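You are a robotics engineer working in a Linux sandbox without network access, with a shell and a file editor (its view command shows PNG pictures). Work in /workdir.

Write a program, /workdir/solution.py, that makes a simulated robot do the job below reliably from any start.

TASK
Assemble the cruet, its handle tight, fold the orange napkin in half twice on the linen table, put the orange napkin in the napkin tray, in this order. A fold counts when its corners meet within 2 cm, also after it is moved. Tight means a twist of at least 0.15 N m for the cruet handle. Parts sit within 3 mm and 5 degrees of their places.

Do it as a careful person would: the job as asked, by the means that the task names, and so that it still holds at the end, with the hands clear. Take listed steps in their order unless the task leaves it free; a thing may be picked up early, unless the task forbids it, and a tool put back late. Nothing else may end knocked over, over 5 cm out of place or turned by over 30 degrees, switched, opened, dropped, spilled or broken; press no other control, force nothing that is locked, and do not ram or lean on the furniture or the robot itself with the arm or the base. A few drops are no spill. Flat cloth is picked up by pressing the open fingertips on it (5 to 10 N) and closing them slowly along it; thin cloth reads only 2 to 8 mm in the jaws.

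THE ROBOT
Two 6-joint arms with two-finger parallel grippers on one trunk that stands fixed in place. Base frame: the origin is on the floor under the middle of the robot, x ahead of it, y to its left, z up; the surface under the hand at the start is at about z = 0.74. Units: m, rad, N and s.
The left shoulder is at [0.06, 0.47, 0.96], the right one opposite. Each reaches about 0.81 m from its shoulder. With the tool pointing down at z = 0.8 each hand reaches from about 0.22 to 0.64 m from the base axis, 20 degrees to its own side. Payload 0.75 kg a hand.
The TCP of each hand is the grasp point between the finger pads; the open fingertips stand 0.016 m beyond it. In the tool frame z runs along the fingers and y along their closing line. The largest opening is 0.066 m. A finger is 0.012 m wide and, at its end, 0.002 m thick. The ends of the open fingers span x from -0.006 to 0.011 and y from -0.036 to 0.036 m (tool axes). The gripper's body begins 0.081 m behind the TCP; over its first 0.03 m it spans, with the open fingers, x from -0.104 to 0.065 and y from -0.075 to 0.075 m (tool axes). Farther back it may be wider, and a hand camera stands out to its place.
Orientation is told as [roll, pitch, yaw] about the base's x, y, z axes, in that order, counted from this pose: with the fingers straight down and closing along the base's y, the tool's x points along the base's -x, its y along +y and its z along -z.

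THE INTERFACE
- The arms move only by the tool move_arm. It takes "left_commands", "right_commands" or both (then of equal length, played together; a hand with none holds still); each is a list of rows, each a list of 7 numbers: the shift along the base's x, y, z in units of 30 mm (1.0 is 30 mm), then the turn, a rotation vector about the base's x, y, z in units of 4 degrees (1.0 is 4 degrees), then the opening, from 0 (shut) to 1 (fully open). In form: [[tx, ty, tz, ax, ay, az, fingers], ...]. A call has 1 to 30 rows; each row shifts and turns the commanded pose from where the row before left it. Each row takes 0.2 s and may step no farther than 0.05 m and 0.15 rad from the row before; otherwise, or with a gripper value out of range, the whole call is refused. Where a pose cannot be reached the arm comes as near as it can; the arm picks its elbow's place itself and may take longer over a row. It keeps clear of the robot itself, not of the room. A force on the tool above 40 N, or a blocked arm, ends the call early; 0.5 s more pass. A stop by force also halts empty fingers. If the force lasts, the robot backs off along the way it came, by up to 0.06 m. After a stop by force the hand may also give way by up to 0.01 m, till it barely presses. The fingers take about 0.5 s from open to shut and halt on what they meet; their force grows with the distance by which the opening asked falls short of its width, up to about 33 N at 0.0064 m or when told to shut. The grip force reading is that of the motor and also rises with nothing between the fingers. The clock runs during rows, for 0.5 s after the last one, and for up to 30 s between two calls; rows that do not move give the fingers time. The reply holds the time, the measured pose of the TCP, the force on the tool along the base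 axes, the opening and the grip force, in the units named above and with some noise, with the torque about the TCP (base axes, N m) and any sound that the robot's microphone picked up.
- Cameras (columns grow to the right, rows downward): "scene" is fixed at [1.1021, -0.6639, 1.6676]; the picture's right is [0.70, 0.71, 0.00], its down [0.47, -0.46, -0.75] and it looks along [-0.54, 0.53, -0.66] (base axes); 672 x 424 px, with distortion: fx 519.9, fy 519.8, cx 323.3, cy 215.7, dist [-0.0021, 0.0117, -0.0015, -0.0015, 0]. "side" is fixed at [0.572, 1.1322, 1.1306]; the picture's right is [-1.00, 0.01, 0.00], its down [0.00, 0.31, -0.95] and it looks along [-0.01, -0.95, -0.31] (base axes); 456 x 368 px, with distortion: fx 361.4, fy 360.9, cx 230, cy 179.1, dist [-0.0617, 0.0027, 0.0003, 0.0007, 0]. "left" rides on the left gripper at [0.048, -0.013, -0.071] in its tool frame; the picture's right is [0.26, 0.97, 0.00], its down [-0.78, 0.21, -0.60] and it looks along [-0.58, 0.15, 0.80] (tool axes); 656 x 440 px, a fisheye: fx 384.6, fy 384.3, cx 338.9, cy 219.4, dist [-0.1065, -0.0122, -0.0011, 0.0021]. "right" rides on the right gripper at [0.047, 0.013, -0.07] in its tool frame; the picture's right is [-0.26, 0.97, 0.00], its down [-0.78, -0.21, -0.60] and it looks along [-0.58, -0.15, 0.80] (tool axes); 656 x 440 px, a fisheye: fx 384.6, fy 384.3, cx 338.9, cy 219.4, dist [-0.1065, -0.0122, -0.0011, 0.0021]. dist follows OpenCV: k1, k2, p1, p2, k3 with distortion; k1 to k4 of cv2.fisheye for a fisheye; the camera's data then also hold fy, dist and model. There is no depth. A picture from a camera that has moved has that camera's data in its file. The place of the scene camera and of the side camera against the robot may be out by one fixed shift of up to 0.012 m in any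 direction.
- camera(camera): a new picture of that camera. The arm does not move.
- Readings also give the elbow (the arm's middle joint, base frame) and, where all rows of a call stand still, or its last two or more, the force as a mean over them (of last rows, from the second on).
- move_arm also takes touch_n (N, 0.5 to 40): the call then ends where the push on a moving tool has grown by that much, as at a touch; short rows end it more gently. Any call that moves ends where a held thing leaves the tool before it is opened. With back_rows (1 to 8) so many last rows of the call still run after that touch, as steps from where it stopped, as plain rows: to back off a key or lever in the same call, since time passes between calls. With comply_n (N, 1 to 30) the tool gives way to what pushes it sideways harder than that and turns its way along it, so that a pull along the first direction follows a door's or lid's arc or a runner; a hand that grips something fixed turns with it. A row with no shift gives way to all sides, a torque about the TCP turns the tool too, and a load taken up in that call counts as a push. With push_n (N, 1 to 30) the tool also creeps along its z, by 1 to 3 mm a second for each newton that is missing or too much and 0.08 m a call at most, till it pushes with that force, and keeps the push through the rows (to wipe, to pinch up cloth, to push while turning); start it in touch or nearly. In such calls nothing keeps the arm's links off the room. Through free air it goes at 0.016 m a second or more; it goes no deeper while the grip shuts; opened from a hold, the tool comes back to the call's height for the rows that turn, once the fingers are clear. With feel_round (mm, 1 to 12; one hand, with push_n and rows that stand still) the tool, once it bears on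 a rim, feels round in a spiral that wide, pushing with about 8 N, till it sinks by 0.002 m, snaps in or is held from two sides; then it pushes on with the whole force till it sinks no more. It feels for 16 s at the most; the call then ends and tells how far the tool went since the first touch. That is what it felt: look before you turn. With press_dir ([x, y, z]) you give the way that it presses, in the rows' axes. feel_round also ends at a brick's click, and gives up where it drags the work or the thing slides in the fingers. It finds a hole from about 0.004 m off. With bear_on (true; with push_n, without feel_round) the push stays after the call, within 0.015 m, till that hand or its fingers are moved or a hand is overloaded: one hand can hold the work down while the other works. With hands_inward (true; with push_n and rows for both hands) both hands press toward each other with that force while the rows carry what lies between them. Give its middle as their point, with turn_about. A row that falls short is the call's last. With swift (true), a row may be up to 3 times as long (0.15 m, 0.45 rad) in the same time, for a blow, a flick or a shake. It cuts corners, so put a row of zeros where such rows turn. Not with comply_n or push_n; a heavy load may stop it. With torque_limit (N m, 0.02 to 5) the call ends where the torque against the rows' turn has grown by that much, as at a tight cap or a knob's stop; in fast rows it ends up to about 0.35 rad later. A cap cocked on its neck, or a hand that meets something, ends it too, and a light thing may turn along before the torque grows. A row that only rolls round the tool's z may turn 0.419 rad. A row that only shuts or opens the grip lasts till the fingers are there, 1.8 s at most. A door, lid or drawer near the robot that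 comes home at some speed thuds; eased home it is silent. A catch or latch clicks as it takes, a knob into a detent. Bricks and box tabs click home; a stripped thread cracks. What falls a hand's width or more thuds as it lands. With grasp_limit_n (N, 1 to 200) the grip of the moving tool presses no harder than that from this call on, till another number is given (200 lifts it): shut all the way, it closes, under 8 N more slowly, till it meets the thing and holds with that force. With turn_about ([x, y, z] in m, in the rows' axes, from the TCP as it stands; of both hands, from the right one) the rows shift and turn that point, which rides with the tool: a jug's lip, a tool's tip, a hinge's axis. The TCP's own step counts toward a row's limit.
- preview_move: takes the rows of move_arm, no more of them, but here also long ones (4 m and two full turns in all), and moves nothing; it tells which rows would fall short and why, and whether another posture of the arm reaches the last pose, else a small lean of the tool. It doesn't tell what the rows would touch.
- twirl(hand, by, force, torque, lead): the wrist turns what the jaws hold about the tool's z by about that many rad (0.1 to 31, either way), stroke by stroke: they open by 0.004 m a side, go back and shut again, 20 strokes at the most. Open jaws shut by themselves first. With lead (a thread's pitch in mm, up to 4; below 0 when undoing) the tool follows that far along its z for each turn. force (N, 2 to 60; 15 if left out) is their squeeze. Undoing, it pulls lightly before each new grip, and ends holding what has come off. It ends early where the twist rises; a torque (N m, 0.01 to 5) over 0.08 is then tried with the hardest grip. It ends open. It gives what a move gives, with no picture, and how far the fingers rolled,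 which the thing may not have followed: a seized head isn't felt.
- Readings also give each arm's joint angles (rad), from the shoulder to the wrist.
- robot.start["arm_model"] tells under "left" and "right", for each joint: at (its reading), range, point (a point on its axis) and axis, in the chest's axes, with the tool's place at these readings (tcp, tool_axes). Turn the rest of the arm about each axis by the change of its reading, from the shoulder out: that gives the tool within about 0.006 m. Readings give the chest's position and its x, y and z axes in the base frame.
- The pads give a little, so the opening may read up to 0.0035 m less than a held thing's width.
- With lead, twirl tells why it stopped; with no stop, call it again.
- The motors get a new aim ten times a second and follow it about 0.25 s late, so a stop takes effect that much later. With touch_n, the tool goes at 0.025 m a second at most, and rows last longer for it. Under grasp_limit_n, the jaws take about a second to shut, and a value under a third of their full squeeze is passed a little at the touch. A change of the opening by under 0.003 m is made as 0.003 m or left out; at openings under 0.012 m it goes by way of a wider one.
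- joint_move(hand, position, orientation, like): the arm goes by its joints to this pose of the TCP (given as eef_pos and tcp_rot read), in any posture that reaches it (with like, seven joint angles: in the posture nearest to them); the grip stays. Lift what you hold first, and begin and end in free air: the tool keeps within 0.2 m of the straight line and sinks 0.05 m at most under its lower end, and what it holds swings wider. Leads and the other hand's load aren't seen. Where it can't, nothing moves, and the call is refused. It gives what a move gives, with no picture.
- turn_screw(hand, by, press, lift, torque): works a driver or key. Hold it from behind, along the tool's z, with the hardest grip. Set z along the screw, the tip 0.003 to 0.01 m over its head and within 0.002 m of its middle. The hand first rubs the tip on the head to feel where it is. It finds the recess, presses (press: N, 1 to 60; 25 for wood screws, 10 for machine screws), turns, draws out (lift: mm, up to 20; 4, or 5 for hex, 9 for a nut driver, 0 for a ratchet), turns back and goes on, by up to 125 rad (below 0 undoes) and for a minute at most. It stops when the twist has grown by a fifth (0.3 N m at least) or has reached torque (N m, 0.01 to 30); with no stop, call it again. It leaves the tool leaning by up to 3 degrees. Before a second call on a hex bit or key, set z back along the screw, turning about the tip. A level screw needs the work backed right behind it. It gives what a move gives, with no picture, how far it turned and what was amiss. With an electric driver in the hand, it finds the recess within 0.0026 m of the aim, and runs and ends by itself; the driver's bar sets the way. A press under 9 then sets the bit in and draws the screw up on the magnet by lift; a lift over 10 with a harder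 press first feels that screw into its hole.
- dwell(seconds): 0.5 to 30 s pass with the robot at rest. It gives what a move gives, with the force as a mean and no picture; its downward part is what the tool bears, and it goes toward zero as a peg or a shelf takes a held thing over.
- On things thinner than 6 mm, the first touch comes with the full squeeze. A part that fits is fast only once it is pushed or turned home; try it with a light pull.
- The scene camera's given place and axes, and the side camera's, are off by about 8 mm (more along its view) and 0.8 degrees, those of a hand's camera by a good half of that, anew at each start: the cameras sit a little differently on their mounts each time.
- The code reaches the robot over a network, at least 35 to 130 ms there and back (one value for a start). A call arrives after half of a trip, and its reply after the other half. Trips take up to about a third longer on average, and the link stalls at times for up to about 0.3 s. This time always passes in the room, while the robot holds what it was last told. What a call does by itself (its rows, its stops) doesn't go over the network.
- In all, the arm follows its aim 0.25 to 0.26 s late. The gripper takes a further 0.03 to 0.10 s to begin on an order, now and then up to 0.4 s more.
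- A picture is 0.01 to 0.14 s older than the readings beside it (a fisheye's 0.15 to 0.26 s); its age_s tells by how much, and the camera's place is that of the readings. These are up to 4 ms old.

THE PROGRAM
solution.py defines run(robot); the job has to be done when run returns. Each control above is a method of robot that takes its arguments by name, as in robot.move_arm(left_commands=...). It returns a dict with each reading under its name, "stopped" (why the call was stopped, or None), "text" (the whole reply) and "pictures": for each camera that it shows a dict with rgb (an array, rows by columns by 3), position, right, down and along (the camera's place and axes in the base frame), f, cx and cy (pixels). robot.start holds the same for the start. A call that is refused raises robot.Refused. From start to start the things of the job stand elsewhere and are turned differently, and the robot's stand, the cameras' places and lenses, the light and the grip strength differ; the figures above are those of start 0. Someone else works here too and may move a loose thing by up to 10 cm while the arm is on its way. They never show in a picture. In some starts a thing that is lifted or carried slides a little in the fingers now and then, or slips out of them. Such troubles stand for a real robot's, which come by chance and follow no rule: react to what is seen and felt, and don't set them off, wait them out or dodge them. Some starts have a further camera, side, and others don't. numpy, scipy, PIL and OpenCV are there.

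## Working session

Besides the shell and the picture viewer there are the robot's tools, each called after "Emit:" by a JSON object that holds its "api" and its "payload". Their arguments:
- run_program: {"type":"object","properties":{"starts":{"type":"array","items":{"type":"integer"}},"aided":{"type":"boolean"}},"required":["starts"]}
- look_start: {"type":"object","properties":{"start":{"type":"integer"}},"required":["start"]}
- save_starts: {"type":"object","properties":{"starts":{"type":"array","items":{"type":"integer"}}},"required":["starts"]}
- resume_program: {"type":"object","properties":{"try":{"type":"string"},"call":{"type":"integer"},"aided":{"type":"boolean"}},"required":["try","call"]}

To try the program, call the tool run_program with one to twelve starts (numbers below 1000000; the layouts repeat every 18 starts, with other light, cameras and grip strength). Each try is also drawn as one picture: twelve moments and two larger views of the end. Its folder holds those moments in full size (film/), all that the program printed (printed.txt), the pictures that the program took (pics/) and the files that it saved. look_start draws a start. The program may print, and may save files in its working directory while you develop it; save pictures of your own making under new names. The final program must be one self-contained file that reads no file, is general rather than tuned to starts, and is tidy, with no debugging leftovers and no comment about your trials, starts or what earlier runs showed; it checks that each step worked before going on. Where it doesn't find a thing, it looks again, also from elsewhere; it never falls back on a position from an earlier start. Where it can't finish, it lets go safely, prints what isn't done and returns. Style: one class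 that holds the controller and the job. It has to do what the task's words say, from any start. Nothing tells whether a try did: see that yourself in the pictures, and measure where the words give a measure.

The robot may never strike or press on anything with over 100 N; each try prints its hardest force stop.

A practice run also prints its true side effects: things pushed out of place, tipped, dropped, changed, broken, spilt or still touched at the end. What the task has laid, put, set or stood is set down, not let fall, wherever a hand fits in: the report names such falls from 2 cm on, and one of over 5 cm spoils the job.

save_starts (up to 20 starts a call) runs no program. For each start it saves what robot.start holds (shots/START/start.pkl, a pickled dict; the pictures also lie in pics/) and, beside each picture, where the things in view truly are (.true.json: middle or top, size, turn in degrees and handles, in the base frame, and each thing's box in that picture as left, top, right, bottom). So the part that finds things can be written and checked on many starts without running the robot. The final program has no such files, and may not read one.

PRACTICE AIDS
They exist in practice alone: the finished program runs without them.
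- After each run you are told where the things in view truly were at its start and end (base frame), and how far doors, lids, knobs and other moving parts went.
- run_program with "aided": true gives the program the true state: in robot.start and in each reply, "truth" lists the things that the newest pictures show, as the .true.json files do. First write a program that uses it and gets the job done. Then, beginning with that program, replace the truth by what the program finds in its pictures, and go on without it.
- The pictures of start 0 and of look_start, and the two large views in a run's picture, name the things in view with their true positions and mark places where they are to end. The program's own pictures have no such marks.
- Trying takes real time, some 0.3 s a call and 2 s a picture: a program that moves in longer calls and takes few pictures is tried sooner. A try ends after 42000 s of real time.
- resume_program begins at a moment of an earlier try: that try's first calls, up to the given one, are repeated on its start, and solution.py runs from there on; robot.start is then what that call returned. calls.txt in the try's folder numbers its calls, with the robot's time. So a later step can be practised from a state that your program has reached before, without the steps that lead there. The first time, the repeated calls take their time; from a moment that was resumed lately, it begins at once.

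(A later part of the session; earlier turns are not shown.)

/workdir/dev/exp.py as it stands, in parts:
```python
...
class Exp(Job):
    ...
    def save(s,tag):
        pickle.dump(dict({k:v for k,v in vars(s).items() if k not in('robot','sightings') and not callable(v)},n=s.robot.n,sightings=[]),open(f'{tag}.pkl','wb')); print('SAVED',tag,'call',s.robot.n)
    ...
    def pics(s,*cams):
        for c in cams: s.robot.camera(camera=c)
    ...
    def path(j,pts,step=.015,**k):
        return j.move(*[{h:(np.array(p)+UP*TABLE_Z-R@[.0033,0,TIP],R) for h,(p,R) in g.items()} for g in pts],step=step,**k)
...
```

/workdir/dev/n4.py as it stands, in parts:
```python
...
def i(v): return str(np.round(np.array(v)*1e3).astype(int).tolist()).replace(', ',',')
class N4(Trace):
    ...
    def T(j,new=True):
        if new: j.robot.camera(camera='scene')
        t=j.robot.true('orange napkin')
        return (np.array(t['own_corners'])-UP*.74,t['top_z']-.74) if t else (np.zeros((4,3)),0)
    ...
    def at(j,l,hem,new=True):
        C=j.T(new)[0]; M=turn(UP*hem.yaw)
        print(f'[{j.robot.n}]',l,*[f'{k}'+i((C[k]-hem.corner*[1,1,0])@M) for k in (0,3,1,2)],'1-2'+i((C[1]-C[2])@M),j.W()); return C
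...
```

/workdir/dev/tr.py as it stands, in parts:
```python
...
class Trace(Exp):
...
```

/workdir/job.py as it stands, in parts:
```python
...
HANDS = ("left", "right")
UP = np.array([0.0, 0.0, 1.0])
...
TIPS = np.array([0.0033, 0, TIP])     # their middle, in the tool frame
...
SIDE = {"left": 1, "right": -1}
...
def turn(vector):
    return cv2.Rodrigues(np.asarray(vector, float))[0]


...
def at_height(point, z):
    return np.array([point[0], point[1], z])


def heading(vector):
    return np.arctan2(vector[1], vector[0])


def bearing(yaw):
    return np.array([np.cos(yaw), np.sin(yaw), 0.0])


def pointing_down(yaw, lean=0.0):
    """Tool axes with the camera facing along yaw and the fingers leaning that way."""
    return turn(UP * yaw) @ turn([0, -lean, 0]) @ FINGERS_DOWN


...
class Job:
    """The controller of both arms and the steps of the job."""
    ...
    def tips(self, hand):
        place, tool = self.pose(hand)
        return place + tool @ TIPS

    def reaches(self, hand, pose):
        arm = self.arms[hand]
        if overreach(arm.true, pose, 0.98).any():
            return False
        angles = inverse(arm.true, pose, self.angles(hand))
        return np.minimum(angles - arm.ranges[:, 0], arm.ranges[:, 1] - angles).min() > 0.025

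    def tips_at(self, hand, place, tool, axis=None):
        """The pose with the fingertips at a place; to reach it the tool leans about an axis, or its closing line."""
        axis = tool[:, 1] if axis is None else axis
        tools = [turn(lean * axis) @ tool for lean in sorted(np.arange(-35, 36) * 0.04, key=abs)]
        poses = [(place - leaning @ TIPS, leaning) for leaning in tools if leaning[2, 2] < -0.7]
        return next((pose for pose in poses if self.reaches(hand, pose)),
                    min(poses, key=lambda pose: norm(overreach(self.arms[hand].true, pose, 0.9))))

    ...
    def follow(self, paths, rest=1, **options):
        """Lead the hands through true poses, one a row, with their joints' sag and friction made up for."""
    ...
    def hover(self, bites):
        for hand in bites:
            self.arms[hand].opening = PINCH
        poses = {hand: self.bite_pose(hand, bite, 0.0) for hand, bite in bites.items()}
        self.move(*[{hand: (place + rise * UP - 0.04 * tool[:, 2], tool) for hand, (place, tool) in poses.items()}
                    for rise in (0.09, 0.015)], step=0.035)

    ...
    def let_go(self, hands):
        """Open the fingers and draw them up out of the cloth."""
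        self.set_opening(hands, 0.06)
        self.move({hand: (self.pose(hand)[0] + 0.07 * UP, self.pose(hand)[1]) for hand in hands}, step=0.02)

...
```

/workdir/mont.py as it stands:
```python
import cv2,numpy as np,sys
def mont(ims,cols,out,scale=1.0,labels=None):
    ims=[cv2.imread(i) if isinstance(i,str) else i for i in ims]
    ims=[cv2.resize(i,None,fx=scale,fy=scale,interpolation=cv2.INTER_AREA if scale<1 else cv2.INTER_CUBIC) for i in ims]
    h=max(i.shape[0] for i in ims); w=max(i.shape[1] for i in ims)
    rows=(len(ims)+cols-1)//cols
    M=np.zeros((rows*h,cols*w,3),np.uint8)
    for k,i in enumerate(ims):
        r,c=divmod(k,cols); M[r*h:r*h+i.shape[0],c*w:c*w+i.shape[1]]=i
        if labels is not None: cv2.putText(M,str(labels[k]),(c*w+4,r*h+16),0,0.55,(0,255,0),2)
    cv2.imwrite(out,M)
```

```bash
cd /workdir && cat src/10_head.py src/30_control.py src/60_napkin_see.py
```

```text
"""Assemble the cruet, fold the orange napkin twice and lay it in the napkin tray."""
from types import SimpleNamespace as Record

import cv2
import numpy as np
from scipy.optimize import least_squares
from scipy.spatial.transform import Rotation

HANDS = ("left", "right")
UP = np.array([0.0, 0.0, 1.0])
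UPRIGHT = np.eye(3)
FINGERS_DOWN = np.diag([-1.0, 1.0, -1.0])
JOINTS = [0, 1, 3, 4, 5, 6]           # the readings that belong to real joints
OPENING = 0.066
TIP = 0.016                           # fingertips beyond the TCP
TIPS = np.array([0.0033, 0, TIP])     # their middle, in the tool frame
TABLE_Z = 0.74
TRAY_Z = TABLE_Z + 0.004              # floor of the cruet tray
CLOTH_Z = TABLE_Z + 0.001
SIDE = {"left": 1, "right": -1}

# A joint rests off its aim by its sag and its friction; both grow with gravity's lever (m).
SAG = np.array([0.0, 0.026, 0.018, 0.063, 0.040, 0.0])
FRICTION = np.array([0.0045, 0.001, 0.0, 0.0033, 0.0024, 0.0057])
FRICTION_BY_LEVER = np.array([0.0, 0.0154, 0.028, 0.058, 0.018, 0.0])

# How far an arm may be from its model (joints, shift, base tilt, turn of its camera), and the scene camera.
ARM_DOUBT = np.r_[np.radians([1.2, 0.5, 0.5, 3, 3, 3]), [0.004] * 3, np.radians([0.3, 0.3, 0.4, 0.4, 0.4])]
SCENE_DOUBT = np.r_[[0.01] * 3, [0.012] * 3]

# How far a thing's place (3) and turn (3) may be from where it is expected.
ROUGH = [0.02, 0.02, 0.01, 0.06, 0.06, 0.2]
STANDING = [0.01, 0.01, 0.0015, 0.002, 0.002, 0.1]
GRIPPED = [0.005, 0.001, 0.005, 0.004, 0.04, 0.001]

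# Merits of a match between a shape and a picture.
LIKELY, SURE = 0.45, 0.6
NO_MATCH = Record(merit=0.0)

# Straight edges of a finger's silhouette and two convex blocks that cover it:
# tool frame, y counted outward from the pad.
FINGER_EDGES = np.array([[(15.48, 17.39, -20), (8.2, 1.69, 16)],
                         [(7.5, 0.07, 15.86), (-1, 0.07, 15.86)],
                         [(-1.62, 0.07, 15.86), (-15.74, 3.94, -25)]]) / 1000
FINGER_BLOCKS = np.array([
    [(8.5, 0, 16), (-2, 0, 16), (8.5, 2, 16), (-2, 2, 16),
     (20, 5, -42), (20, 28, -42), (-22, 5, -42), (-22, 28, -42)],
    [(-22, 5, -42), (-22, 30, -42), (28, 6, -45), (28, 32, -45),
     (28, 7, -64), (28, 32, -64), (-32, 8, -70), (-32, 45, -70)]]) / 1000


def turned_shape(solids, circles, rims=()):
    """A thing made of upright tubes (x, y, inner r, outer r, z0, z1) with circular edges (x, y, r, z)."""
    return Record(solids=np.array(solids) / 1000, circles=np.array([*rims, *circles]) / 1000, rims=len(rims))


def pot_shape(r):
    return turned_shape([(0, 0, 0, r, 0, 46), (0, 0, 0, 0.8 * r, 52, 58)],
                        [(0, 0, 0.8 * r, 58), (0, 0, 0.8 * r, 52), (0, 0, r, 46), (0, 0, r, 1.3)])


# grip_z: height of the fingertips on the part; seat: its place on the stand (m).
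PARTS = {
    "column": Record(shape=turned_shape([(0, 0, 0, 10.3, 0, 55)], [(0, 0, 10.3, 55), (0, 0, 3.1, 55), (0, 0, 10.3, 0)]),
                     radius=0.0103, height=0.055, grip_z=0.02, seat=np.array([0, 0, 0.012]), colour="brown"),
    "handle": Record(shape=turned_shape([(0, 0, 0, 12.5, 20, 35.7), (0, 0, 0, 11, 0, 10.5), (0, 0, 0, 9, 36, 39)],
                                        [(0, 0, 12.5, 35.7), (0, 0, 12.5, 20), (0, 0, 11, 10.5), (0, 0, 11, 0)]),
                     radius=0.0125, height=0.041, grip_z=0.007, seat=np.array([0, 0, 0.067]), colour="gold"),
    "mustard": Record(shape=pot_shape(23.9), radius=0.024, height=0.062, grip_z=0.02,
                      seat=np.array([-0.0333, -0.0333, 0.012]), colour="gold"),
    "oregano": Record(shape=pot_shape(18.4), radius=0.0185, height=0.062, grip_z=0.02,
                      seat=np.array([-0.0333, 0.0333, 0.012]), colour="green"),
    "pepper": Record(shape=pot_shape(20.9), radius=0.021, height=0.062, grip_z=0.02,
                     seat=np.array([0.0333, 0.0333, 0.012]), colour="black"),
    "salt": Record(shape=pot_shape(16), radius=0.016, height=0.062, grip_z=0.02,
                   seat=np.array([0.0333, -0.0333, 0.012]), colour="white"),
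}
POTS = ("mustard", "oregano", "pepper", "salt")
RINGS = [(*PARTS[name].seat[:2] * 1000, PARTS[name].radius * 1000 + 4) for name in POTS]
RING_Z = 0.024
ROD_Z = 0.078
THREAD_Z = 0.070
CLEAR_Z = TRAY_Z + ROD_Z + 0.013      # above all of the cruet but its fitted handle
STAND_RADIUS = 0.0764
STROKE = 4.4                          # of the wrist when it screws the handle on
TIGHT = 0.25                          # twist to reach, with a margin for the noise of its reading
STAND = turned_shape(
    [(0, 0, 0, 76.4, 9, 12), (0, 0, 0, 2.8, 12, 76)] + [(x, y, r - 3.5, r, 12, 24) for x, y, r in RINGS],
    [(0, 0, 76.4, 12.3)] + [(x, y, r - inset, z) for x, y, r in RINGS for inset, z in ((3.5, 24), (0, 12.3), (3.5, 12))],
    [(x, y, r, 24) for x, y, r in RINGS])
PINCH = 0.058                         # opening of the fingers that take up cloth
RELEASE = 0.04                        # height at which a pinched hem has room to spring open
FOLD_YAW = 0.85                       # the way in which both folds are laid, ahead and toward the tray
RIM, RIM_Z = 0.23, TABLE_Z + 0.03     # the napkin tray's rim

# For each fold: the way from the hem that is taken into the cloth, how deep and how far from its ends the
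# fingers take it, how far the hands lean apart, and where the hem's middle is laid.
FOLDS = (Record(facing=0.0, depth=0.038, inset=0.014, lean=0.0, middle=(0.39, -0.085), spring=0.046, skim=0.005),
         Record(facing=FOLD_YAW - np.pi / 2, depth=0.049, inset=0.017, lean=0.4, middle=(0.33, -0.1), spring=0.06, skim=0.009))

# Paths of the fingertips (ahead, height): from the line on which a hanging cloth is to land, and from the tray's middle.
LAYING = ((0.0, 0.35), (0.03, 0.28), (0.07, 0.245), (0.16, 0.16), (0.125, 0.13))
DRAGGING = ((-0.19, 0.03), (-0.12, 0.085), (-0.03, 0.075), (0.065, 0.025))
BRASS = np.array([0.3, 0.7, -0.8])    # colour weights under which a ring's rim stands out


class Unfinished(Exception):
    """A step that could not be done."""


class Job:
    """The controller of both arms and the steps of the job."""

    def __init__(self, robot):
        self.robot = robot
        self.reading = robot.start
        self.arms = {hand: self.arm_record(hand) for hand in HANDS}
        self.stand = None             # pose of the cruet stand
        self.places = {}              # foot of each part where it was last seen
        self.handled = set()          # the parts that have been in the hand
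        self.seated = set()           # the parts that are on the stand
        self.sightings = []           # views with the pixels of landmarks in them
        self.marks = {}               # where each landmark lies
        self.scene_error = np.zeros(6)
        self.held = None              # pose of the part in the right hand, in the tool frame

    # ---- Arms ----

    def arm_record(self, hand):
        start = self.robot.start
        model, chest = start["arm_model"][hand], np.array(start["chest position"])
        chain = Record(rest=np.array(model["at"])[JOINTS], points=np.array(model["point"])[JOINTS] + chest,
                       axes=unit(np.array(model["axis"])[JOINTS]), tcp=np.array(model["tcp"]) + chest,
                       tool=turn(turn_vector(np.array(model["tool_axes"]).T)))
        arm = Record(read=chain, true=chain, skew=np.zeros(3), senses=np.zeros(6), aim=self.read_pose(hand),
                     opening=OPENING, ranges=np.array(model["range"])[JOINTS])
        picture = start["pictures"][hand]
        tcp, tool = arm.aim
        arm.mount = (tool.T @ (picture["position"] - tcp), tool.T @ self.camera_axes(picture))
        return arm

    def read_pose(self, hand):
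        return (np.array(self.reading[hand + "_eef_pos"]),
                Rotation.from_euler("xyz", self.reading[hand + "_tcp_rot"]).as_matrix() @ FINGERS_DOWN)

    def angles(self, hand):
        return inverse(self.arms[hand].read, self.read_pose(hand), np.array(self.reading[hand + "_joint angles"])[JOINTS])

    def pose(self, hand):
        """Where the tool truly is."""
        return forward(self.arms[hand].true, self.angles(hand))[:2]

    def tips(self, hand):
        place, tool = self.pose(hand)
        return place + tool @ TIPS

    def reaches(self, hand, pose):
        arm = self.arms[hand]
        if overreach(arm.true, pose, 0.98).any():
            return False
        angles = inverse(arm.true, pose, self.angles(hand))
        return np.minimum(angles - arm.ranges[:, 0], arm.ranges[:, 1] - angles).min() > 0.025

    def tips_at(self, hand, place, tool, axis=None):
        """The pose with the fingertips at a place; to reach it the tool leans about an axis, or its closing line."""
        axis = tool[:, 1] if axis is None else axis
        tools = [turn(lean * axis) @ tool for lean in sorted(np.arange(-35, 36) * 0.04, key=abs)]
        poses = [(place - leaning @ TIPS, leaning) for leaning in tools if leaning[2, 2] < -0.7]
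        return next((pose for pose in poses if self.reaches(hand, pose)),
                    min(poses, key=lambda pose: norm(overreach(self.arms[hand].true, pose, 0.9))))

    def width(self, hand):
        return self.reading[hand + "_grip_width"]

    def upward_force(self, hand):
        return self.reading.get(hand + "_mean force", self.reading[hand + "_wrist_force"])[2]

    def send(self, aims, **options):
        """Play commanded poses, one a row, in as many calls as it takes; returns why it stopped early, if it did."""
        for first in range(0, max(map(len, aims.values())), 30):
            stopped = self.play({hand: poses[first:first + 30] for hand, poses in aims.items()}, **options)
            if stopped:
                return stopped
        return None

    def play(self, aims, openings=(), **options):
        """One call of move_arm, keeping track of the pose and the opening that each hand is left aiming at."""
        passed = {hand: [self.arms[hand].aim] for hand in aims}
        for hand, poses in aims.items():
            arm, rows = self.arms[hand], []
            for row, (place, tool) in enumerate(poses):
                arm.opening = openings[row] if row < len(openings) else arm.opening
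                shift, spin = place - arm.aim[0], turn_vector(tool @ arm.aim[1].T)
                shift, spin = shift / max(1, norm(shift) / 0.049), spin / max(1, norm(spin) / 0.148)
                rows.append([*map(float, shift / 0.03), *map(float, spin / np.radians(4)), float(arm.opening / OPENING)])
                arm.aim = arm.aim[0] + shift, turn(spin) @ arm.aim[1]
                passed[hand].append(arm.aim)
            options[hand + "_commands"] = rows
        self.reading = self.robot.move_arm(**options)
        stopped = self.reading["stopped"]
        for hand in aims:
            arm, (place, tool) = self.arms[hand], self.read_pose(hand)
            if stopped and "row's line" in stopped:
                row = int(stopped.split("row ")[1].split()[0])
                start, end = passed[hand][row - 1:row + 1]
                way = unit(end[0] - start[0]) * (norm(end[0] - start[0]) > 1e-6)
                arm.aim = end[0] + way * ((place - end[0]) @ way), end[1]
            elif stopped:
                arm.aim = place, tool
        return stopped

    def follow(self, paths, rest=1, **options):
        """Lead the hands through true poses, one a row, with their joints' sag and friction made up for."""
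        aims = {}
        for hand, path in paths.items():
            arm, angles, aims[hand] = self.arms[hand], self.angles(hand), []
            for pose in path:
                wanted = inverse(arm.true, pose, angles)
                arm.senses = np.clip(arm.senses + (wanted - angles) / 0.001, -1, 1)
                angles = wanted
                aims[hand].append(forward(arm.read, angles + joint_lead(arm.read, angles, arm.senses))[:2])
            aims[hand] += aims[hand][-1:] * rest
        return self.send(aims, **options)

    def move(self, *goals, step=0.025, **options):
        """Move in straight lines through goals, each a dict of a true pose for every hand that takes part."""
        paths = {hand: [self.pose(hand)] for hand in goals[0]}
        for goal in goals:
            count = max(max(norm(goal[hand][0] - path[-1][0]) / step,
                            norm(turn_vector(goal[hand][1] @ path[-1][1].T)) / 0.11) for hand, path in paths.items())
            for hand, path in paths.items():
                path += between(path[-1], goal[hand], int(count) + 1)
        return self.follow({hand: path[1:] for hand, path in paths.items()}, **options)

    def settle(self, hand, pose, point, within=0.0006):
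        """Come down on a pose in the same way again and again, aiming off by the last miss of a point of the tool."""
        arm, (place, axes) = self.arms[hand], pose
        angles = inverse(arm.true, pose, self.angles(hand))
        arm.senses = np.where(inverse(arm.true, (place - 0.01 * UP, axes), angles) < angles, -1.0, 1.0)
        for attempt in range(8):
            angles = inverse(arm.true, (place, axes), angles)
            back = angles + joint_lead(arm.read, angles, -arm.senses) - 0.006 * arm.senses
            ahead = angles + joint_lead(arm.read, angles, arm.senses)
            self.send({hand: [forward(arm.read, back + (ahead - back) * t)[:2] for t in (0, 0, 0.6, 0.85, 1, 1)]})
            tcp, tool = self.pose(hand)
            miss = pose[0] - tcp + (pose[1] - tool) @ point
            if norm(miss * [1, 1, 0.3]) < within + 0.00005 * attempt:
                break
            place = place + miss / min(attempt + 1.3, 3)

    def lower(self, hand, depth, step=0.002, **options):
        """Shift the aim truly straight down, so that the joints keep their lead."""
        arm = self.arms[hand]
        aim = inverse(arm.read, arm.aim, self.angles(hand))
        tcp, tool = forward(arm.true, aim)[:2]
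        path = between((tcp, tool), (tcp - depth * UP, tool), min(int(abs(depth) / step) + 1, 29))
        return self.send({hand: [forward(arm.read, inverse(arm.true, pose, aim))[:2] for pose in path + path[-1:]]},
                         **options)

    def roll(self, hand, angle, step, **options):
        """Turn the wrist alone, clockwise as the tool sees it."""
        place, tool = self.arms[hand].aim
        turns = np.linspace(0, angle, int(abs(angle) / step) + 2)[1:]
        return self.send({hand: [(place, tool @ turn(UP * a)) for a in turns]}, **options)

    def relax(self, hand):
        """Take the lead for friction out of the aim, so that the arm stays put when shaken."""
        arm, angles = self.arms[hand], self.angles(hand)
        arm.senses = np.zeros(6)
        self.send({hand: [forward(arm.read, angles + joint_lead(arm.read, angles, arm.senses))[:2]]})

    def stay(self, hands, rows, **options):
        return self.send({hand: [self.arms[hand].aim] * rows for hand in hands}, **options)

    def set_opening(self, hands, opening, rows=3, **options):
        for hand in hands:
            self.arms[hand].opening = min(opening, OPENING)
        return self.stay(hands, rows, **options)

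    def reset_aim(self, hand):
        """In free air, give the arm an absolute aim, so that the commanded pose is known exactly."""
        place, tool = self.read_pose(hand)
        place = place + 0.01 * UP
        try:
            self.reading = self.robot.joint_move(hand=hand, position=place.tolist(),
                                                 orientation=list(self.reading[hand + "_tcp_rot"]),
                                                 like=list(self.reading[hand + "_joint angles"]))
        except self.robot.Refused:
            return
        self.arms[hand].aim = place, tool

    # ---- Cameras ----

    @staticmethod
    def camera_axes(picture):
        return turn(turn_vector(np.array([picture["right"], picture["down"], picture["along"]]).T))

    def look(self, camera):
        """A new picture with its camera's true pose and a mask of the pixels that show the room."""
        picture = self.robot.camera(camera=camera)["pictures"][camera]
        rgb = np.asarray(picture["rgb"], np.float32)
        view = Record(camera=camera, rgb=rgb, image=cv2.GaussianBlur(255 * (rgb / 255) ** 0.75, (0, 0), 0.7),
                      focal=np.array([picture["f"], picture.get("fy", picture["f"])]),
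                      centre=np.array([picture["cx"], picture["cy"]]), dist=np.array(picture.get("dist", [0.0] * 5)),
                      fisheye=picture.get("model") == "fisheye",
                      given=(np.array(picture["position"]), self.camera_axes(picture)))
        free = np.zeros(rgb.shape[:2], np.float32)
        free[1:-1, 1:-1] = 1
        if camera in HANDS:
            view.angles = self.angles(camera)
            view.place, view.axes = self.arms[camera].mount
            for side in (-1, 1):
                for block in (FINGER_BLOCKS + [0, self.width(camera) / 2, 0]) * [1, side, 1]:
                    cloud = np.linspace(block[:, None], block[None], 6).reshape(-1, 3)
                    cv2.fillConvexPoly(free, cv2.convexHull(project(view, cloud).astype(np.int32)), 0)
        view.free = cv2.erode(free, np.ones((7, 7)))
        return self.located(view)

    def located(self, view):
        """The view with its camera's pose as the calibration now has it."""
        if view.camera in HANDS:
            arm = self.arms[view.camera]
            tcp, tool = forward(arm.true, view.angles)[:2]
            skewed = tool @ turn(arm.skew)
            view.place, view.axes = tcp + TIP * tool[:, 2] + skewed @ (arm.mount[0] - TIP * UP), skewed @ arm.mount[1]
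        else:
            view.place, view.axes = view.given[0] + self.scene_error[:3], turn(self.scene_error[3:]) @ view.given[1]
        return view

    def calibrate_camera(self, hand):
        """Find the hand camera's place on the tool from the dark fingers' edges; returns the share that fits."""
        arm, view = self.arms[hand], self.look(hand)
        view.place, view.axes = arm.mount
        points, tangents = [], []
        for side in (-1, 1):
            for start, end in (FINGER_EDGES + [0, self.width(hand) / 2, 0]) * [1, side, 1]:
                points.append(np.linspace(start, end, 22)[1:-1])
                tangents.append(np.tile((end - start) * side, (20, 1)))
        points, tangents = np.vstack(points), np.vstack(tangents)
        normals = edge_normals(view, points, tangents)[1]
        ticks = np.arange(-0.016, 0.0161, 0.001)
        shifts = np.stack(np.meshgrid(ticks, ticks[4:-4], ticks), -1).reshape(-1, 1, 3)
        pixels = project(view, points[::3] - shifts)
        light = np.log(cv2.GaussianBlur(view.rgb.max(2), (0, 0), 1.5) + 20)
        contrast = sample(light, pixels + 4 * normals[::3]) - sample(light, pixels - 4 * normals[::3])
        shift = shifts[np.clip(contrast, -0.8, 0.8).sum(1).argmax(), 0]
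        for reach in (6, 3, 2):
            pixels, normals = edge_normals(view, points - shift, tangents)
            offsets, strength = find_edges(view.image, pixels, normals, reach, np.full((len(pixels), 3), -0.5))
            targets, good = pixels + normals * offsets[:, None], strength > 10
            fit = least_squares(lambda s: ((project(view, points - s) - targets) * normals).sum(1) * good, shift,
                                loss="soft_l1", f_scale=0.4, x_scale=0.001)
            shift = fit.x
        share = np.mean(good & (np.abs(fit.fun) < 1.2))
        if share > 0.6:
            arm.mount = arm.mount[0] + shift, arm.mount[1]
        return share

    def note_marks(self, view, marks):
        """Keep the pixels at which a view shows landmarks."""
        if marks:
            self.marks.update(marks)
            self.sightings.append((view, list(marks), project(view, list(marks.values()))))

    def calibrate_arms(self):
        """Fit the arms' and cameras' errors to all landmarks seen; returns the share of sightings that agree."""
        doubt, names = np.r_[ARM_DOUBT, ARM_DOUBT, SCENE_DOUBT], list(self.marks)

        def misses(values):
            *arm_errors, self.scene_error = np.split(values[:len(doubt)] * doubt, [len(ARM_DOUBT), -6])
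            for arm, errors in zip(self.arms.values(), arm_errors):
                arm.true, arm.skew = with_errors(arm.read, errors), errors[-3:]
            for name, place in zip(names, values[len(doubt):].reshape(-1, 2) / 100):
                self.marks[name] = at_height(place, self.marks[name][2])
            return np.concatenate([(project(self.located(view), [self.marks[name] for name in seen]) - pixels).ravel()
                                   for view, seen, pixels in self.sightings])

        def costs(values, scale):
            miss = misses(values)
            return np.r_[2 * np.sign(miss) * scale * np.sqrt(np.log1p((miss / scale) ** 2)), values[:len(doubt)]]

        values = np.r_[np.zeros(len(doubt)), np.ravel([self.marks[name][:2] for name in names]) * 100]
        for scale in (20.0, 1.5):
            values = least_squares(costs, values, args=(scale,), max_nfev=25).x
        return np.mean(np.abs(misses(values)) < 2)

    # ---- Seeing the napkin and its tray ----

    def stand_back(self, ahead=0.3, aside=0.24):
        self.move({hand: self.tips_at(hand, np.array([ahead, aside * SIDE[hand], TABLE_Z + 0.23]),
                                      pointing_down(-0.9 * SIDE[hand])) for hand in HANDS}, step=0.04)

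    def overviews(self):
        """Pictures of the table from all cameras, with the hands somewhere else each time."""
        for spot in ((0.3, 0.24), (0.26, 0.4), (0.4, 0.45)):
            self.stand_back(*spot)
            yield [self.look(camera) for camera in ("scene", *HANDS)]

    def find_napkin(self, facing=0.0):
        for views in self.overviews():
            napkin = cloth_outline(views, facing)
            if napkin:
                return napkin
        raise Unfinished("the napkin is not to be seen")

    def find_tray(self):
        """The middle of the napkin tray's rim and the way across it that leads to the left."""
        for spot, yaw in (((0.45, 0.3), 0.0), ((0.45, 0.3), -1.57), ((0.45, 0.45), 0.0), ((0.6, 0.3), 0.0)):
            self.move({"left": viewpoint(at_height(spot, TABLE_Z), 0.25, yaw, 0.13)}, step=0.04)
            tray = square_rim([self.look("scene"), self.look("left")], at_height(spot, RIM_Z))
            if tray:
                return tray
        raise Unfinished("the napkin tray is not to be seen")
```

```bash
cd /workdir && cat dev/exp.py dev/rec.py tmp/o.sh tmp/last.py tmp/pick.py tmp/zz.py tmp/crop.py; cat runs/081*/out.txt
```

```text
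"""dev helpers for experiments"""
import sys; sys.path[:0]=['/workdir/dev','/workdir']
from rec import Rec
import pickle,glob
from job import *
np.set_printoptions(precision=3,suppress=True,linewidth=200)
def leaning(hand,p,closing,lean):
    """closing: yaw of closing line (0 = along y); lean about the closing line, + = fingers point along +x of that yaw"""
    return turn(UP*closing)@turn([0,-lean,0])@FINGERS_DOWN
class Exp(Job):
    def __init__(s,robot,state=None):
        sys.stdout=open('out.txt','w',buffering=1)
        if state and robot.start['t']>0:
            s.robot=Rec(robot); d=pickle.load(open(glob.glob('/workdir/runs/'+state+'.pkl')[0],'rb')); s.robot.n=d.pop('n'); vars(s).update(d)
        else: super().__init__(Rec(robot))
    def save(s,tag):
        pickle.dump(dict({k:v for k,v in vars(s).items() if k not in('robot','sightings') and not callable(v)},n=s.robot.n,sightings=[]),open(f'{tag}.pkl','wb')); print('SAVED',tag,'call',s.robot.n)
    def calibrate_arms(s):
        r=super().calibrate_arms(); print('calib',r,*[np.degrees(a.read.rest-a.true.rest).round(1) for a in s.arms.values()],[(v.camera[0],len(n)) for v,n,_ in s.sightings]); return r
    def sh(s,l,hands=HANDS):
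        r=s.reading
        print(f'[{s.robot.n}]',l,'t',r['t'],r['stopped'] or '',*[f"{h[0].upper()} {s.pose(h)[0]} F{r[h+'_wrist_force']} w{r[h+'_grip_width']} g{r[h+'_grasp_force']}" for h in hands],
              *[x for x in r['text'].split('\n') if not x.startswith(('left_','right_','chest','t:','left joints allow','right joints allow','stopped'))])
    def pics(s,*cams):
        for c in cams: s.robot.camera(camera=c)
    def nap(s,l=''):
        s.robot.camera(camera='scene'); t=s.robot.true('orange napkin')
        print('   napkin',l,(np.array(t['own_corners'])*1000-[0,0,740]).round().astype(int).tolist(),{k:v for k,v in t.items() if k not in('name','box','corners','own_corners','centre')})
        return np.array(t['own_corners'])
    def pinch0(j,goals,w=.04,n=7):
        H=list(goals)
        def at(z): return {h:(at_height(p,TABLE_Z+z)-R[:,2]*TIP,R) for h,(p,R) in goals.items()}
        for h in H: j.arms[h].opening=w
        j.move(at(.12),at(.04)); j.move(at(.006),step=.008)
        j.stay(H,8,push_n=n); j.sh('push',H); j.pics(*H)
        rows=[[0]*6+[x/OPENING] for x in np.linspace(w,0,8)]+[[0]*7]*2
        j.reading=j.robot.move_arm(push_n=n,**{h+'_commands':rows for h in H})
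        for h in H: j.arms[h].opening=0; j.arms[h].aim=j.read_pose(h)
        j.sh('shut',H); j.pics(*H)
    def tips(j,goals,step=.015):
        j.move({h:(np.array(p)+UP*TABLE_Z-R@[.0033,0,TIP],R) for h,(p,R) in goals.items()},step=step)
    def pinch1(j,goals,w=.044,n=7,shift=None,k=5):
        H=list(goals)
        for h in H: j.arms[h].opening=w
        j.tips({h:(at_height(p,.06),R) for h,(p,R) in goals.items()},.035); j.tips({h:(at_height(p,.005),R) for h,(p,R) in goals.items()},.01)
        j.stay(H,6,push_n=n); j.sh('push',H); j.pics(*H)
        rows={h+'_commands':[[*((shift or {}).get(h,np.zeros(3))/k/.03),0,0,0,x/OPENING] for x in np.linspace(w,0,k+1)[1:]]+[[0]*7]*2 for h in H}
        j.reading=j.robot.move_arm(push_n=n,**rows)
        for h in H: j.arms[h].opening=0; j.arms[h].aim=j.read_pose(h)
        j.sh('shut',H); j.pics(*H)
    def path(j,pts,step=.015,**k):
        return j.move(*[{h:(np.array(p)+UP*TABLE_Z-R@[.0033,0,TIP],R) for h,(p,R) in g.items()} for g in pts],step=step,**k)
    def tip(j,h):
        p,R=j.pose(h); return p+R@[.0033,0,TIP]-UP*TABLE_Z
    def spin(j,c,r=.1,a0=0,a1=np.pi/2,c1=None):
        c1=c if c1 is None else c1
        def at(a,z):
            g={}
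            for h in HANDS:
                p=c+(c1-c)*(a-a0)/(a1-a0)+SIDE[h]*r*bearing(a+np.pi/2); d=p-[.06,.47*SIDE[h],0]
                g[h]=(p+UP*z,pointing_down(heading(d),np.arcsin(max(.15,(norm(d)-.56)/.216))))
            return g
        for h in HANDS: j.arms[h].opening=.012
        j.path([at(a0,.06)],.03); j.path([at(a0,.006)],.01); j.stay(HANDS,6,push_n=4); j.sh('push'); z={h:j.tip(h)[2] for h in HANDS}
        for k in range(2):
            A=a0+(a1-a0)*(k+np.arange(1,7)/6)/2
            j.path([{h:(p+UP*z[h],R) for h,(p,R) in at(a,0).items()} for a in A],.008,push_n=4); j.sh('spin'); j.nap()
        j.path([at(a1,.08)],.02); j.pics('left','right'); j.nap()
"""dev-only recorder around robot"""
import pickle, time, numpy as np
class Rec:
    def __init__(s,robot):
        s._r=robot; s.start=robot.start; s.Refused=robot.Refused; s.f=open('log.pkl','wb'); s.n=0
        s.truth=robot.start.get('truth'); s._d(('start',{},robot.start))
    def _d(s,x):
        pickle.dump(x,s.f); s.f.flush()
    def note(s,k,v=None): s._d(('note',{'k':k},v))
    def true(s,name):
        for t in s.truth or []:
            if t['name']==name and 'centre' in t: return t
    def __getattr__(s,name):
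        fn=getattr(s._r,name)
        def call(**kw):
            r=fn(**kw); s.n+=1
            if r.get('truth'): s.truth=r['truth']
            q={k:v for k,v in r.items() if k!='arm_model'}; q['n']=s.n
            if q.get('pictures'):
                import cv2
                q['pictures']={c:dict(p,rgb=cv2.imencode('.png',p['rgb'])[1]) for c,p in q['pictures'].items()}
            s._d((name,kw,q)); return r
        return call
def load(path):
    import cv2,glob,os
    if isinstance(path,int): path=glob.glob(f'/workdir/runs/{path:03d}_*')[0]
    out=[]
    with open(os.path.join(path,'log.pkl'),'rb') as f:
        while True:
            try: x=pickle.load(f)
            except Exception: break
            if x[0]!='note':
                for p in (x[2].get('pictures') or {}).values():
                    if p['rgb'].ndim<3: p['rgb']=cv2.imdecode(p['rgb'],1)
            out.append(x)
    return out
def shots(path,cam=None):
    """(picture, last readings, truth, call number, camera)"""
    last=None; out=[]
    for name,kw,r in load(path):
        if name=='note': continue
        if 't' in r and 'right_eef_pos' in r: last=r
        for c,p in (r.get('pictures') or {}).items():
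            if cam is None or c==cam: out.append(dict(pic=p,read=last,truth=r.get('truth'),n=r.get('n',0),cam=c))
    return out
#!/bin/bash
cd /workdir; for r in "$@"; do for d in runs/${r}*; do echo "== $d"; cat $d/out.txt | sed 's/np.float64//g;s/F\[[^]]*\] //g;s/\.0\b//g' | grep -v "!!.*orange\|bread\|^SAVED\|^calib 1\|^calib 0.9" | sed "s/ hand out of reach, approached as far as the arm can/ OOR/" | cut -c1-150; done; done
import sys,glob,cv2,os; sys.path[:0]=['/workdir','/workdir/dev']
from mont import mont; from rec import *
# usage: last.py cols scale N x,y,z:half runs...   last N pictures; fixed cameras zoomed on the point
ims=[];L=[]; p,half=sys.argv[4].split(':'); p=np.array(list(map(float,p.split(','))))/1000+[0,0,.74]; half=float(half)/1000
for r in sys.argv[5:]:
    for s in [s for s in shots(glob.glob('/workdir/runs/'+r+'*')[0]) if s['n']][-int(sys.argv[3]):]:
        q=s['pic']; im=(255*(q['rgb'][...,::-1]/255)**.85).astype('uint8')
        if s['cam'] in('scene','side'):
            d=p-q['position']; z=d@q['along']; u=q['cx']+q['f']*(d@q['right'])/z; v=q['cy']+q['f']*(d@q['down'])/z; k=328/(q['f']*half/z)
            im=cv2.warpAffine(im,np.array([[k,0,328-k*u],[0,k,220-k*v]]),(656,440),flags=cv2.INTER_CUBIC)
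        ims.append(im); L.append(f"{r} {s['n']} {s['cam']}")
mont(ims,int(sys.argv[1]),'/workdir/tmp/m.png',float(sys.argv[2]),L)
import sys,glob,cv2,os; sys.path[:0]=['/workdir','/workdir/dev']
from mont import mont; from rec import *
# usage: pick.py cols scale run:call,call ...
ims=[]; L=[]
for a in sys.argv[3:]:
    r,cs=a.split(':'); d=glob.glob('/workdir/runs/'+r+'*')[0]; S={s['n']:s for s in shots(d)}
    for c in cs.split(','): s=S[int(c)]; ims.append(cv2.resize(s['pic']['rgb'][...,::-1].copy(),(656,440))); L.append(f"{r} {c} {s['cam']}")
mont(ims,int(sys.argv[1]),'/workdir/tmp/m.png',float(sys.argv[2]),L)
import sys,glob,cv2; sys.path[:0]=['/workdir','/workdir/dev']
from off import *
# zz.py cols size  run:call:x,y,z(mm, z above table):half ...
W=int(sys.argv[2]); ims=[];L=[]; cache={}
for a in sys.argv[3:]:
    r,n,c,half=a.split(':'); d=glob.glob('/workdir/runs/'+r+'*')[0]
    if d not in cache: cache[d]={s['n']:s for s in shots(d)}
    p=cache[d][int(n)]['pic']; c=np.array([float(x) for x in c.split(',')])/1000+[0,0,.74]
    v=Record(place=np.array(p['position']),axes=np.array([p['right'],p['down'],p['along']]).T,dist=np.array(p['dist']),fisheye=p.get('model')=='fisheye',focal=p['f'],centre=np.array([p['cx'],p['cy']]))
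    u=project(v,c); k=W/2/(float(half)/1000/norm(c-v.place)*p['f'])
    ims.append(cv2.warpAffine(p['rgb'][...,::-1].copy(),np.array([[k,0,W/2-k*u[0]],[0,k,W*.37-k*u[1]]]),(W,int(W*.75)),flags=cv2.INTER_CUBIC)); L.append(r+' '+n)
mont(ims,int(sys.argv[1]),'/workdir/tmp/m.png',1,L)
import sys,glob,cv2,os; sys.path[:0]=['/workdir','/workdir/dev']
from mont import mont; from rec import *
# usage: crop.py cols scale x0,y0,x1,y1 run:call,call ...
ims=[]; L=[]; x0,y0,x1,y1=map(int,sys.argv[3].split(','))
for a in sys.argv[4:]:
    r,cs=a.split(':'); d=glob.glob('/workdir/runs/'+r+'*')[0]; A=shots(d); S={s['n']:s for s in A}
    for s in ([s for s in A if s['cam']==cs and s['n']] if cs.isalpha() else [S[int(c)] for c in cs.split(',')]):
        ims.append((255*(s['pic']['rgb'][y0:y1,x0:x1,::-1]/255)**.8).astype('uint8')); L.append(f"{r} {s['n']}")
mont(ims,int(sys.argv[1]),'/workdir/tmp/m.png',float(sys.argv[2]),L)
[43] start [[338,180,1],[340,-178,1],[688,-167,1],[655,187,1]] w[150,154] l[298,241,230] r[299,-242,224]
[49] pinch w[80,154]
[53] before [[345,123,85],[330,-164,1],[686,-166,1],[653,189,1]] w[82,302] l[367,110,92] r[331,60,16]
SAVED before call 53
[56] under [[345,123,86],[328,-149,1],[685,-166,1],[653,189,1]] w[82,302] l[367,110,92] r[370,60,16]
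[59] half [[345,123,86],[330,-155,1],[685,-166,1],[653,189,1]] w[82,302] l[367,110,92] r[370,-38,19]
[62] end [[345,123,86],[337,-166,14],[685,-166,1],[653,189,1]] w[82,302] l[367,110,92] r[371,-118,19]
```

```bash
cd /workdir
cat > dev/n6.py <<'E'
"""flat grips"""
from n4 import *
class N6(N4):
    def pinch(j,b): Job.pinch(j,b); print(f'[{j.robot.n}] pinch',j.W())
    def move(j,*a,**k): return Trace.move(j,*a,**k)
    def spade(j,hand,spot,yaw,opening=0.,pitch=.78,flipped=False):
        "lower fingertip at spot, fingers pointing along yaw"
        left=bearing(yaw+np.pi/2); tool=turn(-pitch*left)@pointing_down(yaw+SIDE[hand]*np.pi/2*(1 if flipped else -1))
        n=bearing(yaw)*np.cos(pitch)+UP*np.sin(pitch)
        pose=(spot+(opening/2+.002)*n-tool@TIPS,tool)
        if not j.reaches(hand,pose): print('   no reach',hand,i(spot),round(yaw,2))
        return pose
    def C(j,l,*cams):
        j.pics(*cams); C,top=j.T(); print(f'[{j.robot.n}]',l,i(C),j.W(),*[h[0]+i(j.tips(h)-UP*.74) for h in HANDS]); return C+UP*.74
    def held_at(j,hand,*ks):
        C=j.T(False)[0]+UP*.74; print('   in',hand,*[f'{k}'+i((C[k]-j.tips(hand))@j.pose(hand)[1]) for k in ks])
E
cat > solution.py <<'E'
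import sys; sys.path[:0]=['/workdir/dev']
from n6 import *
def run(robot):
    j=N6(robot,'080*/ahead'); C=j.C('start')
    yaw=heading(C[0]-C[1])-np.pi/2; way,left=bearing(yaw),bearing(yaw+np.pi/2); mid=(C[0]+C[1])/2
    b=Record(edge=mid,inward=-left,along=way,inset=.012,depth=0.,lean=0.)
    j.hover({'left':b}); j.pinch({'left':b}); tool=j.pose('left')[1]
    j.move({'left':j.tips_at('left',mid+.015*way+.03*left+.055*UP,turn(-.4*way)@tool,way)},step=.015)
    W=.045; D=.5
    j.arms['right'].opening=W; at=lambda h,a,s,z,w=W:{h:j.spade(h,at_height(mid+a*way+s*left,.74+z),yaw-SIDE[h]*D,w)}
    j.move(at('right',-.02,-.1,.08),at('right',-.02,-.02,.02),at('right',-.02,-.01,.004)); j.C('before','right')
    j.move(at('right',.022,-.005,.004),at('right',.022,-.09,.004),step=.01); C=j.C('half','right')
    s=(C[1]-mid)@left+.018; a=(C[1]-mid)@way+.022
    j.move(at('right',a,s,.004),step=.01); j.C('end','right')
    ws=np.linspace(W,0,6); j.follow({'right':[at('right',a,s,.004,w)['right'] for w in ws]},rest=5,openings=ws); j.C('shut','right'); j.held_at('right',1); j.save('one')
    j.let_go(['left']); j.arms['left'].opening=W
    s=-.16
    j.move({**at('right',.022,s,.06,0),**at('left',-.02,0,.08)}); j.move(at('left',-.02,s+.06,.02),at('left',-.02,s+.05,.004)); j.C('before','left')
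    j.move(at('left',.022,s+.045,.004),at('left',.022,0,.004),step=.01); j.C('half','left')
    j.move(at('left',.022,.1,.004),step=.01); C=j.C('most','left')
    s=(C[0]-mid)@left-.018; a=(C[0]-mid)@way+.022
    j.move(at('left',a,s,.004),step=.01); j.C('end','left')
    j.follow({'left':[at('left',a,s,.004,w)['left'] for w in ws]},rest=5,openings=ws); j.C('shut','left'); j.held_at('right',1); j.held_at('left',0); j.save('two')
E
cat dev/tr.py | head -30
```

```text
"""Exp with a trace of the job's steps (out.txt) and of true movements of things"""
from exp import *
import job,traceback,time
FULL=dict(column='cruet column',handle='cruet handle',mustard='mustard pot',oregano='oregano pot',pepper='pepper pot',salt='salt pot',stand='cruet stand')
def mm(v): return '('+' '.join(f'{x*1000:.1f}' for x in v)+')'
def short(x):
    if isinstance(x,(bool,np.bool_,str,int)) or x is None: return str(x)[:70]
    if isinstance(x,(float,np.floating)): return f'{x:.3f}'
    if isinstance(x,np.ndarray) and x.shape==(3,): return mm(x)
    if isinstance(x,Record) and hasattr(x,'support'): return f'fit{mm(x.place)} s{x.support:.2f} n{x.count} c{getattr(x,"colour",0):.2f}'
    return ''
class Trace(Exp):
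    last={}; depth=0
    def rel(s,n):
        a,b=s.robot.true(FULL[n]),s.robot.true(FULL['stand'])
        if not(a and b): return ''
        f=lambda t:at_height(t['centre'],t['foot_top_z'][0])
        return f"true{mm(f(a)-f(b)-turn(UP*np.radians(b['yaw']+90))@PARTS[n].seat)} tilt{a['tilt']}"
    def watch(s):
        for t in s.robot.truth or []:
            if 'centre' in t:
                c=np.array(t['centre']); o=s.last.get(t['name'])
                if o is None or norm(c-o[0])>.012 or abs(t.get('tilt',0)-o[1])>4:
                    if o is not None and (t['name'] not in s.busy or abs(t.get('tilt',0)-o[1])>4): print(f'  !! [{s.robot.n}]',t['name'],mm(o[0]),'->',mm(c),t.get('yaw'),'tilt',t.get('tilt'))
                    s.last[t['name']]=c,t.get('tilt',0)
    busy=()
    def play(s,*a,**k):
        r=super().play(*a,**k)
        extra=[x for x in s.reading['text'].split('\n') if not x.startswith(('left_','right_','chest','t:','left joints allow','right joints allow','stop'))]
        if r or extra: print(f'  ** [{s.robot.n}]',(r or '')[:110],*extra)
```

Emit:
{"api": "resume_program", "payload": {"try": "080_start0", "call": 42, "aided": true}}

```text
start 0: the program ran to its end; ended at 102 s after 38 calls; force stops 1, the hardest at 40 N; side effects: none; picture: runs/082_start0/film.png
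truly, at the start (base frame, m): salt pot middle [0.355, -0.272, 0.775], turned -90.0 degrees; pepper pot middle [0.355, -0.342, 0.775], turned -90.0 degrees; oregano pot middle [0.433, -0.45, 0.775], turned -90.0 degrees; mustard pot middle [0.352, -0.418, 0.775], turned -90.0 degrees; cruet column middle [0.5, -0.45, 0.771], turned -90.0 degrees; cruet handle middle [0.55, -0.42, 0.764], turned -90.0 degrees; orange napkin middle [0.452, 0.001, 0.741], its own corners [[0.273, 0.178, 0.741], [0.278, -0.178, 0.741], [0.629, -0.172, 0.741], [0.625, 0.174, 0.741]], 98% lying open; linen table top [0.545, -0.02, 0.74], turned -90.0 degrees; napkin tray top [0.445, 0.32, 0.745], turned -90.0 degrees; cruet tray middle [0.445, -0.36, 0.746], turned -90.0 degrees; cruet stand middle [0.489, -0.324, 0.783], turned -90.0 degrees; napkin tray middle [0.445, 0.32, 0.755], turned -90.0 degrees
truly, at the end (base frame, m): salt pot middle [0.355, -0.272, 0.775], turned -90.0 degrees; pepper pot middle [0.355, -0.342, 0.775], turned -90.0 degrees; oregano pot middle [0.433, -0.45, 0.775], turned -90.0 degrees; mustard pot middle [0.352, -0.418, 0.775], turned -90.0 degrees; cruet column middle [0.5, -0.45, 0.771], turned -90.0 degrees; cruet handle middle [0.55, -0.42, 0.764], turned -90.0 degrees; orange napkin middle [0.503, -0.017, 0.742], its own corners [[0.297, 0.108, 0.741], [0.345, -0.183, 0.741], [0.698, -0.167, 0.741], [0.643, 0.184, 0.741]], 91% lying open; linen table top [0.545, -0.02, 0.74], turned -90.0 degrees; napkin tray top [0.445, 0.32, 0.745], turned -90.0 degrees; cruet stand middle [0.489, -0.324, 0.783], turned -90.0 degrees; cruet tray middle [0.445, -0.36, 0.746], turned -90.0 degrees; napkin tray middle [0.445, 0.32, 0.755], turned -90.0 degrees
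```

```bash
cd /workdir && tmp/o.sh 082; python3 tmp/last.py 4 .55 18 360,-20,20:260 082
```

```text
== runs/082_start0
[43] start [[338,180,1],[340,-178,1],[688,-167,1],[655,187,1]] w[150,154] l[298,241,230] r[299,-242,224]
[49] pinch w[0,154]
[53] before [[303,117,1],[345,-185,1],[698,-167,1],[651,186,1]] w[0,453] l[353,33,57] r[334,-2,21]
[56] half [[297,108,1],[345,-184,1],[698,-167,1],[644,185,1]] w[0,453] l[353,33,57] r[376,-78,23]
[59] end [[297,108,1],[345,-183,1],[698,-167,1],[643,184,1]] w[0,453] l[353,33,57] r[381,-156,23]
[62] shut [[297,108,1],[345,-183,1],[698,-167,1],[643,184,1]] w[0,0] l[353,33,57] r[369,-165,6]
   in right 1[4,25,-17]
  ** [66]  left OOR: row 6 (row 6: the arm would meet the other arm; short by 0.015 m and 0 rad)
[68] before [[297,108,1],[345,-183,1],[698,-167,1],[643,184,1]] w[448,0] l[333,-111,42] r[373,-179,57]
  ** [69] stopped in row 7 (left hand): the force on the tool passed its limit at 40 N (the readings are from after the 
[71] half [[297,108,1],[345,-183,1],[698,-167,1],[643,184,1]] w[448,0] l[350,-122,43] r[386,-196,56]
[74] most [[297,108,1],[345,-183,1],[698,-167,1],[643,184,1]] w[448,0] l[378,90,42] r[385,-195,56]
[77] end [[297,108,1],[345,-183,1],[698,-167,1],[643,184,1]] w[448,0] l[336,79,39] r[385,-195,56]
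[80] shut [[297,108,1],[345,-183,1],[698,-167,1],[643,184,1]] w[0,0] l[321,85,24] r[385,-195,56]
   in right 1[-30,60,18]
   in left 0[9,-39,-7]
```

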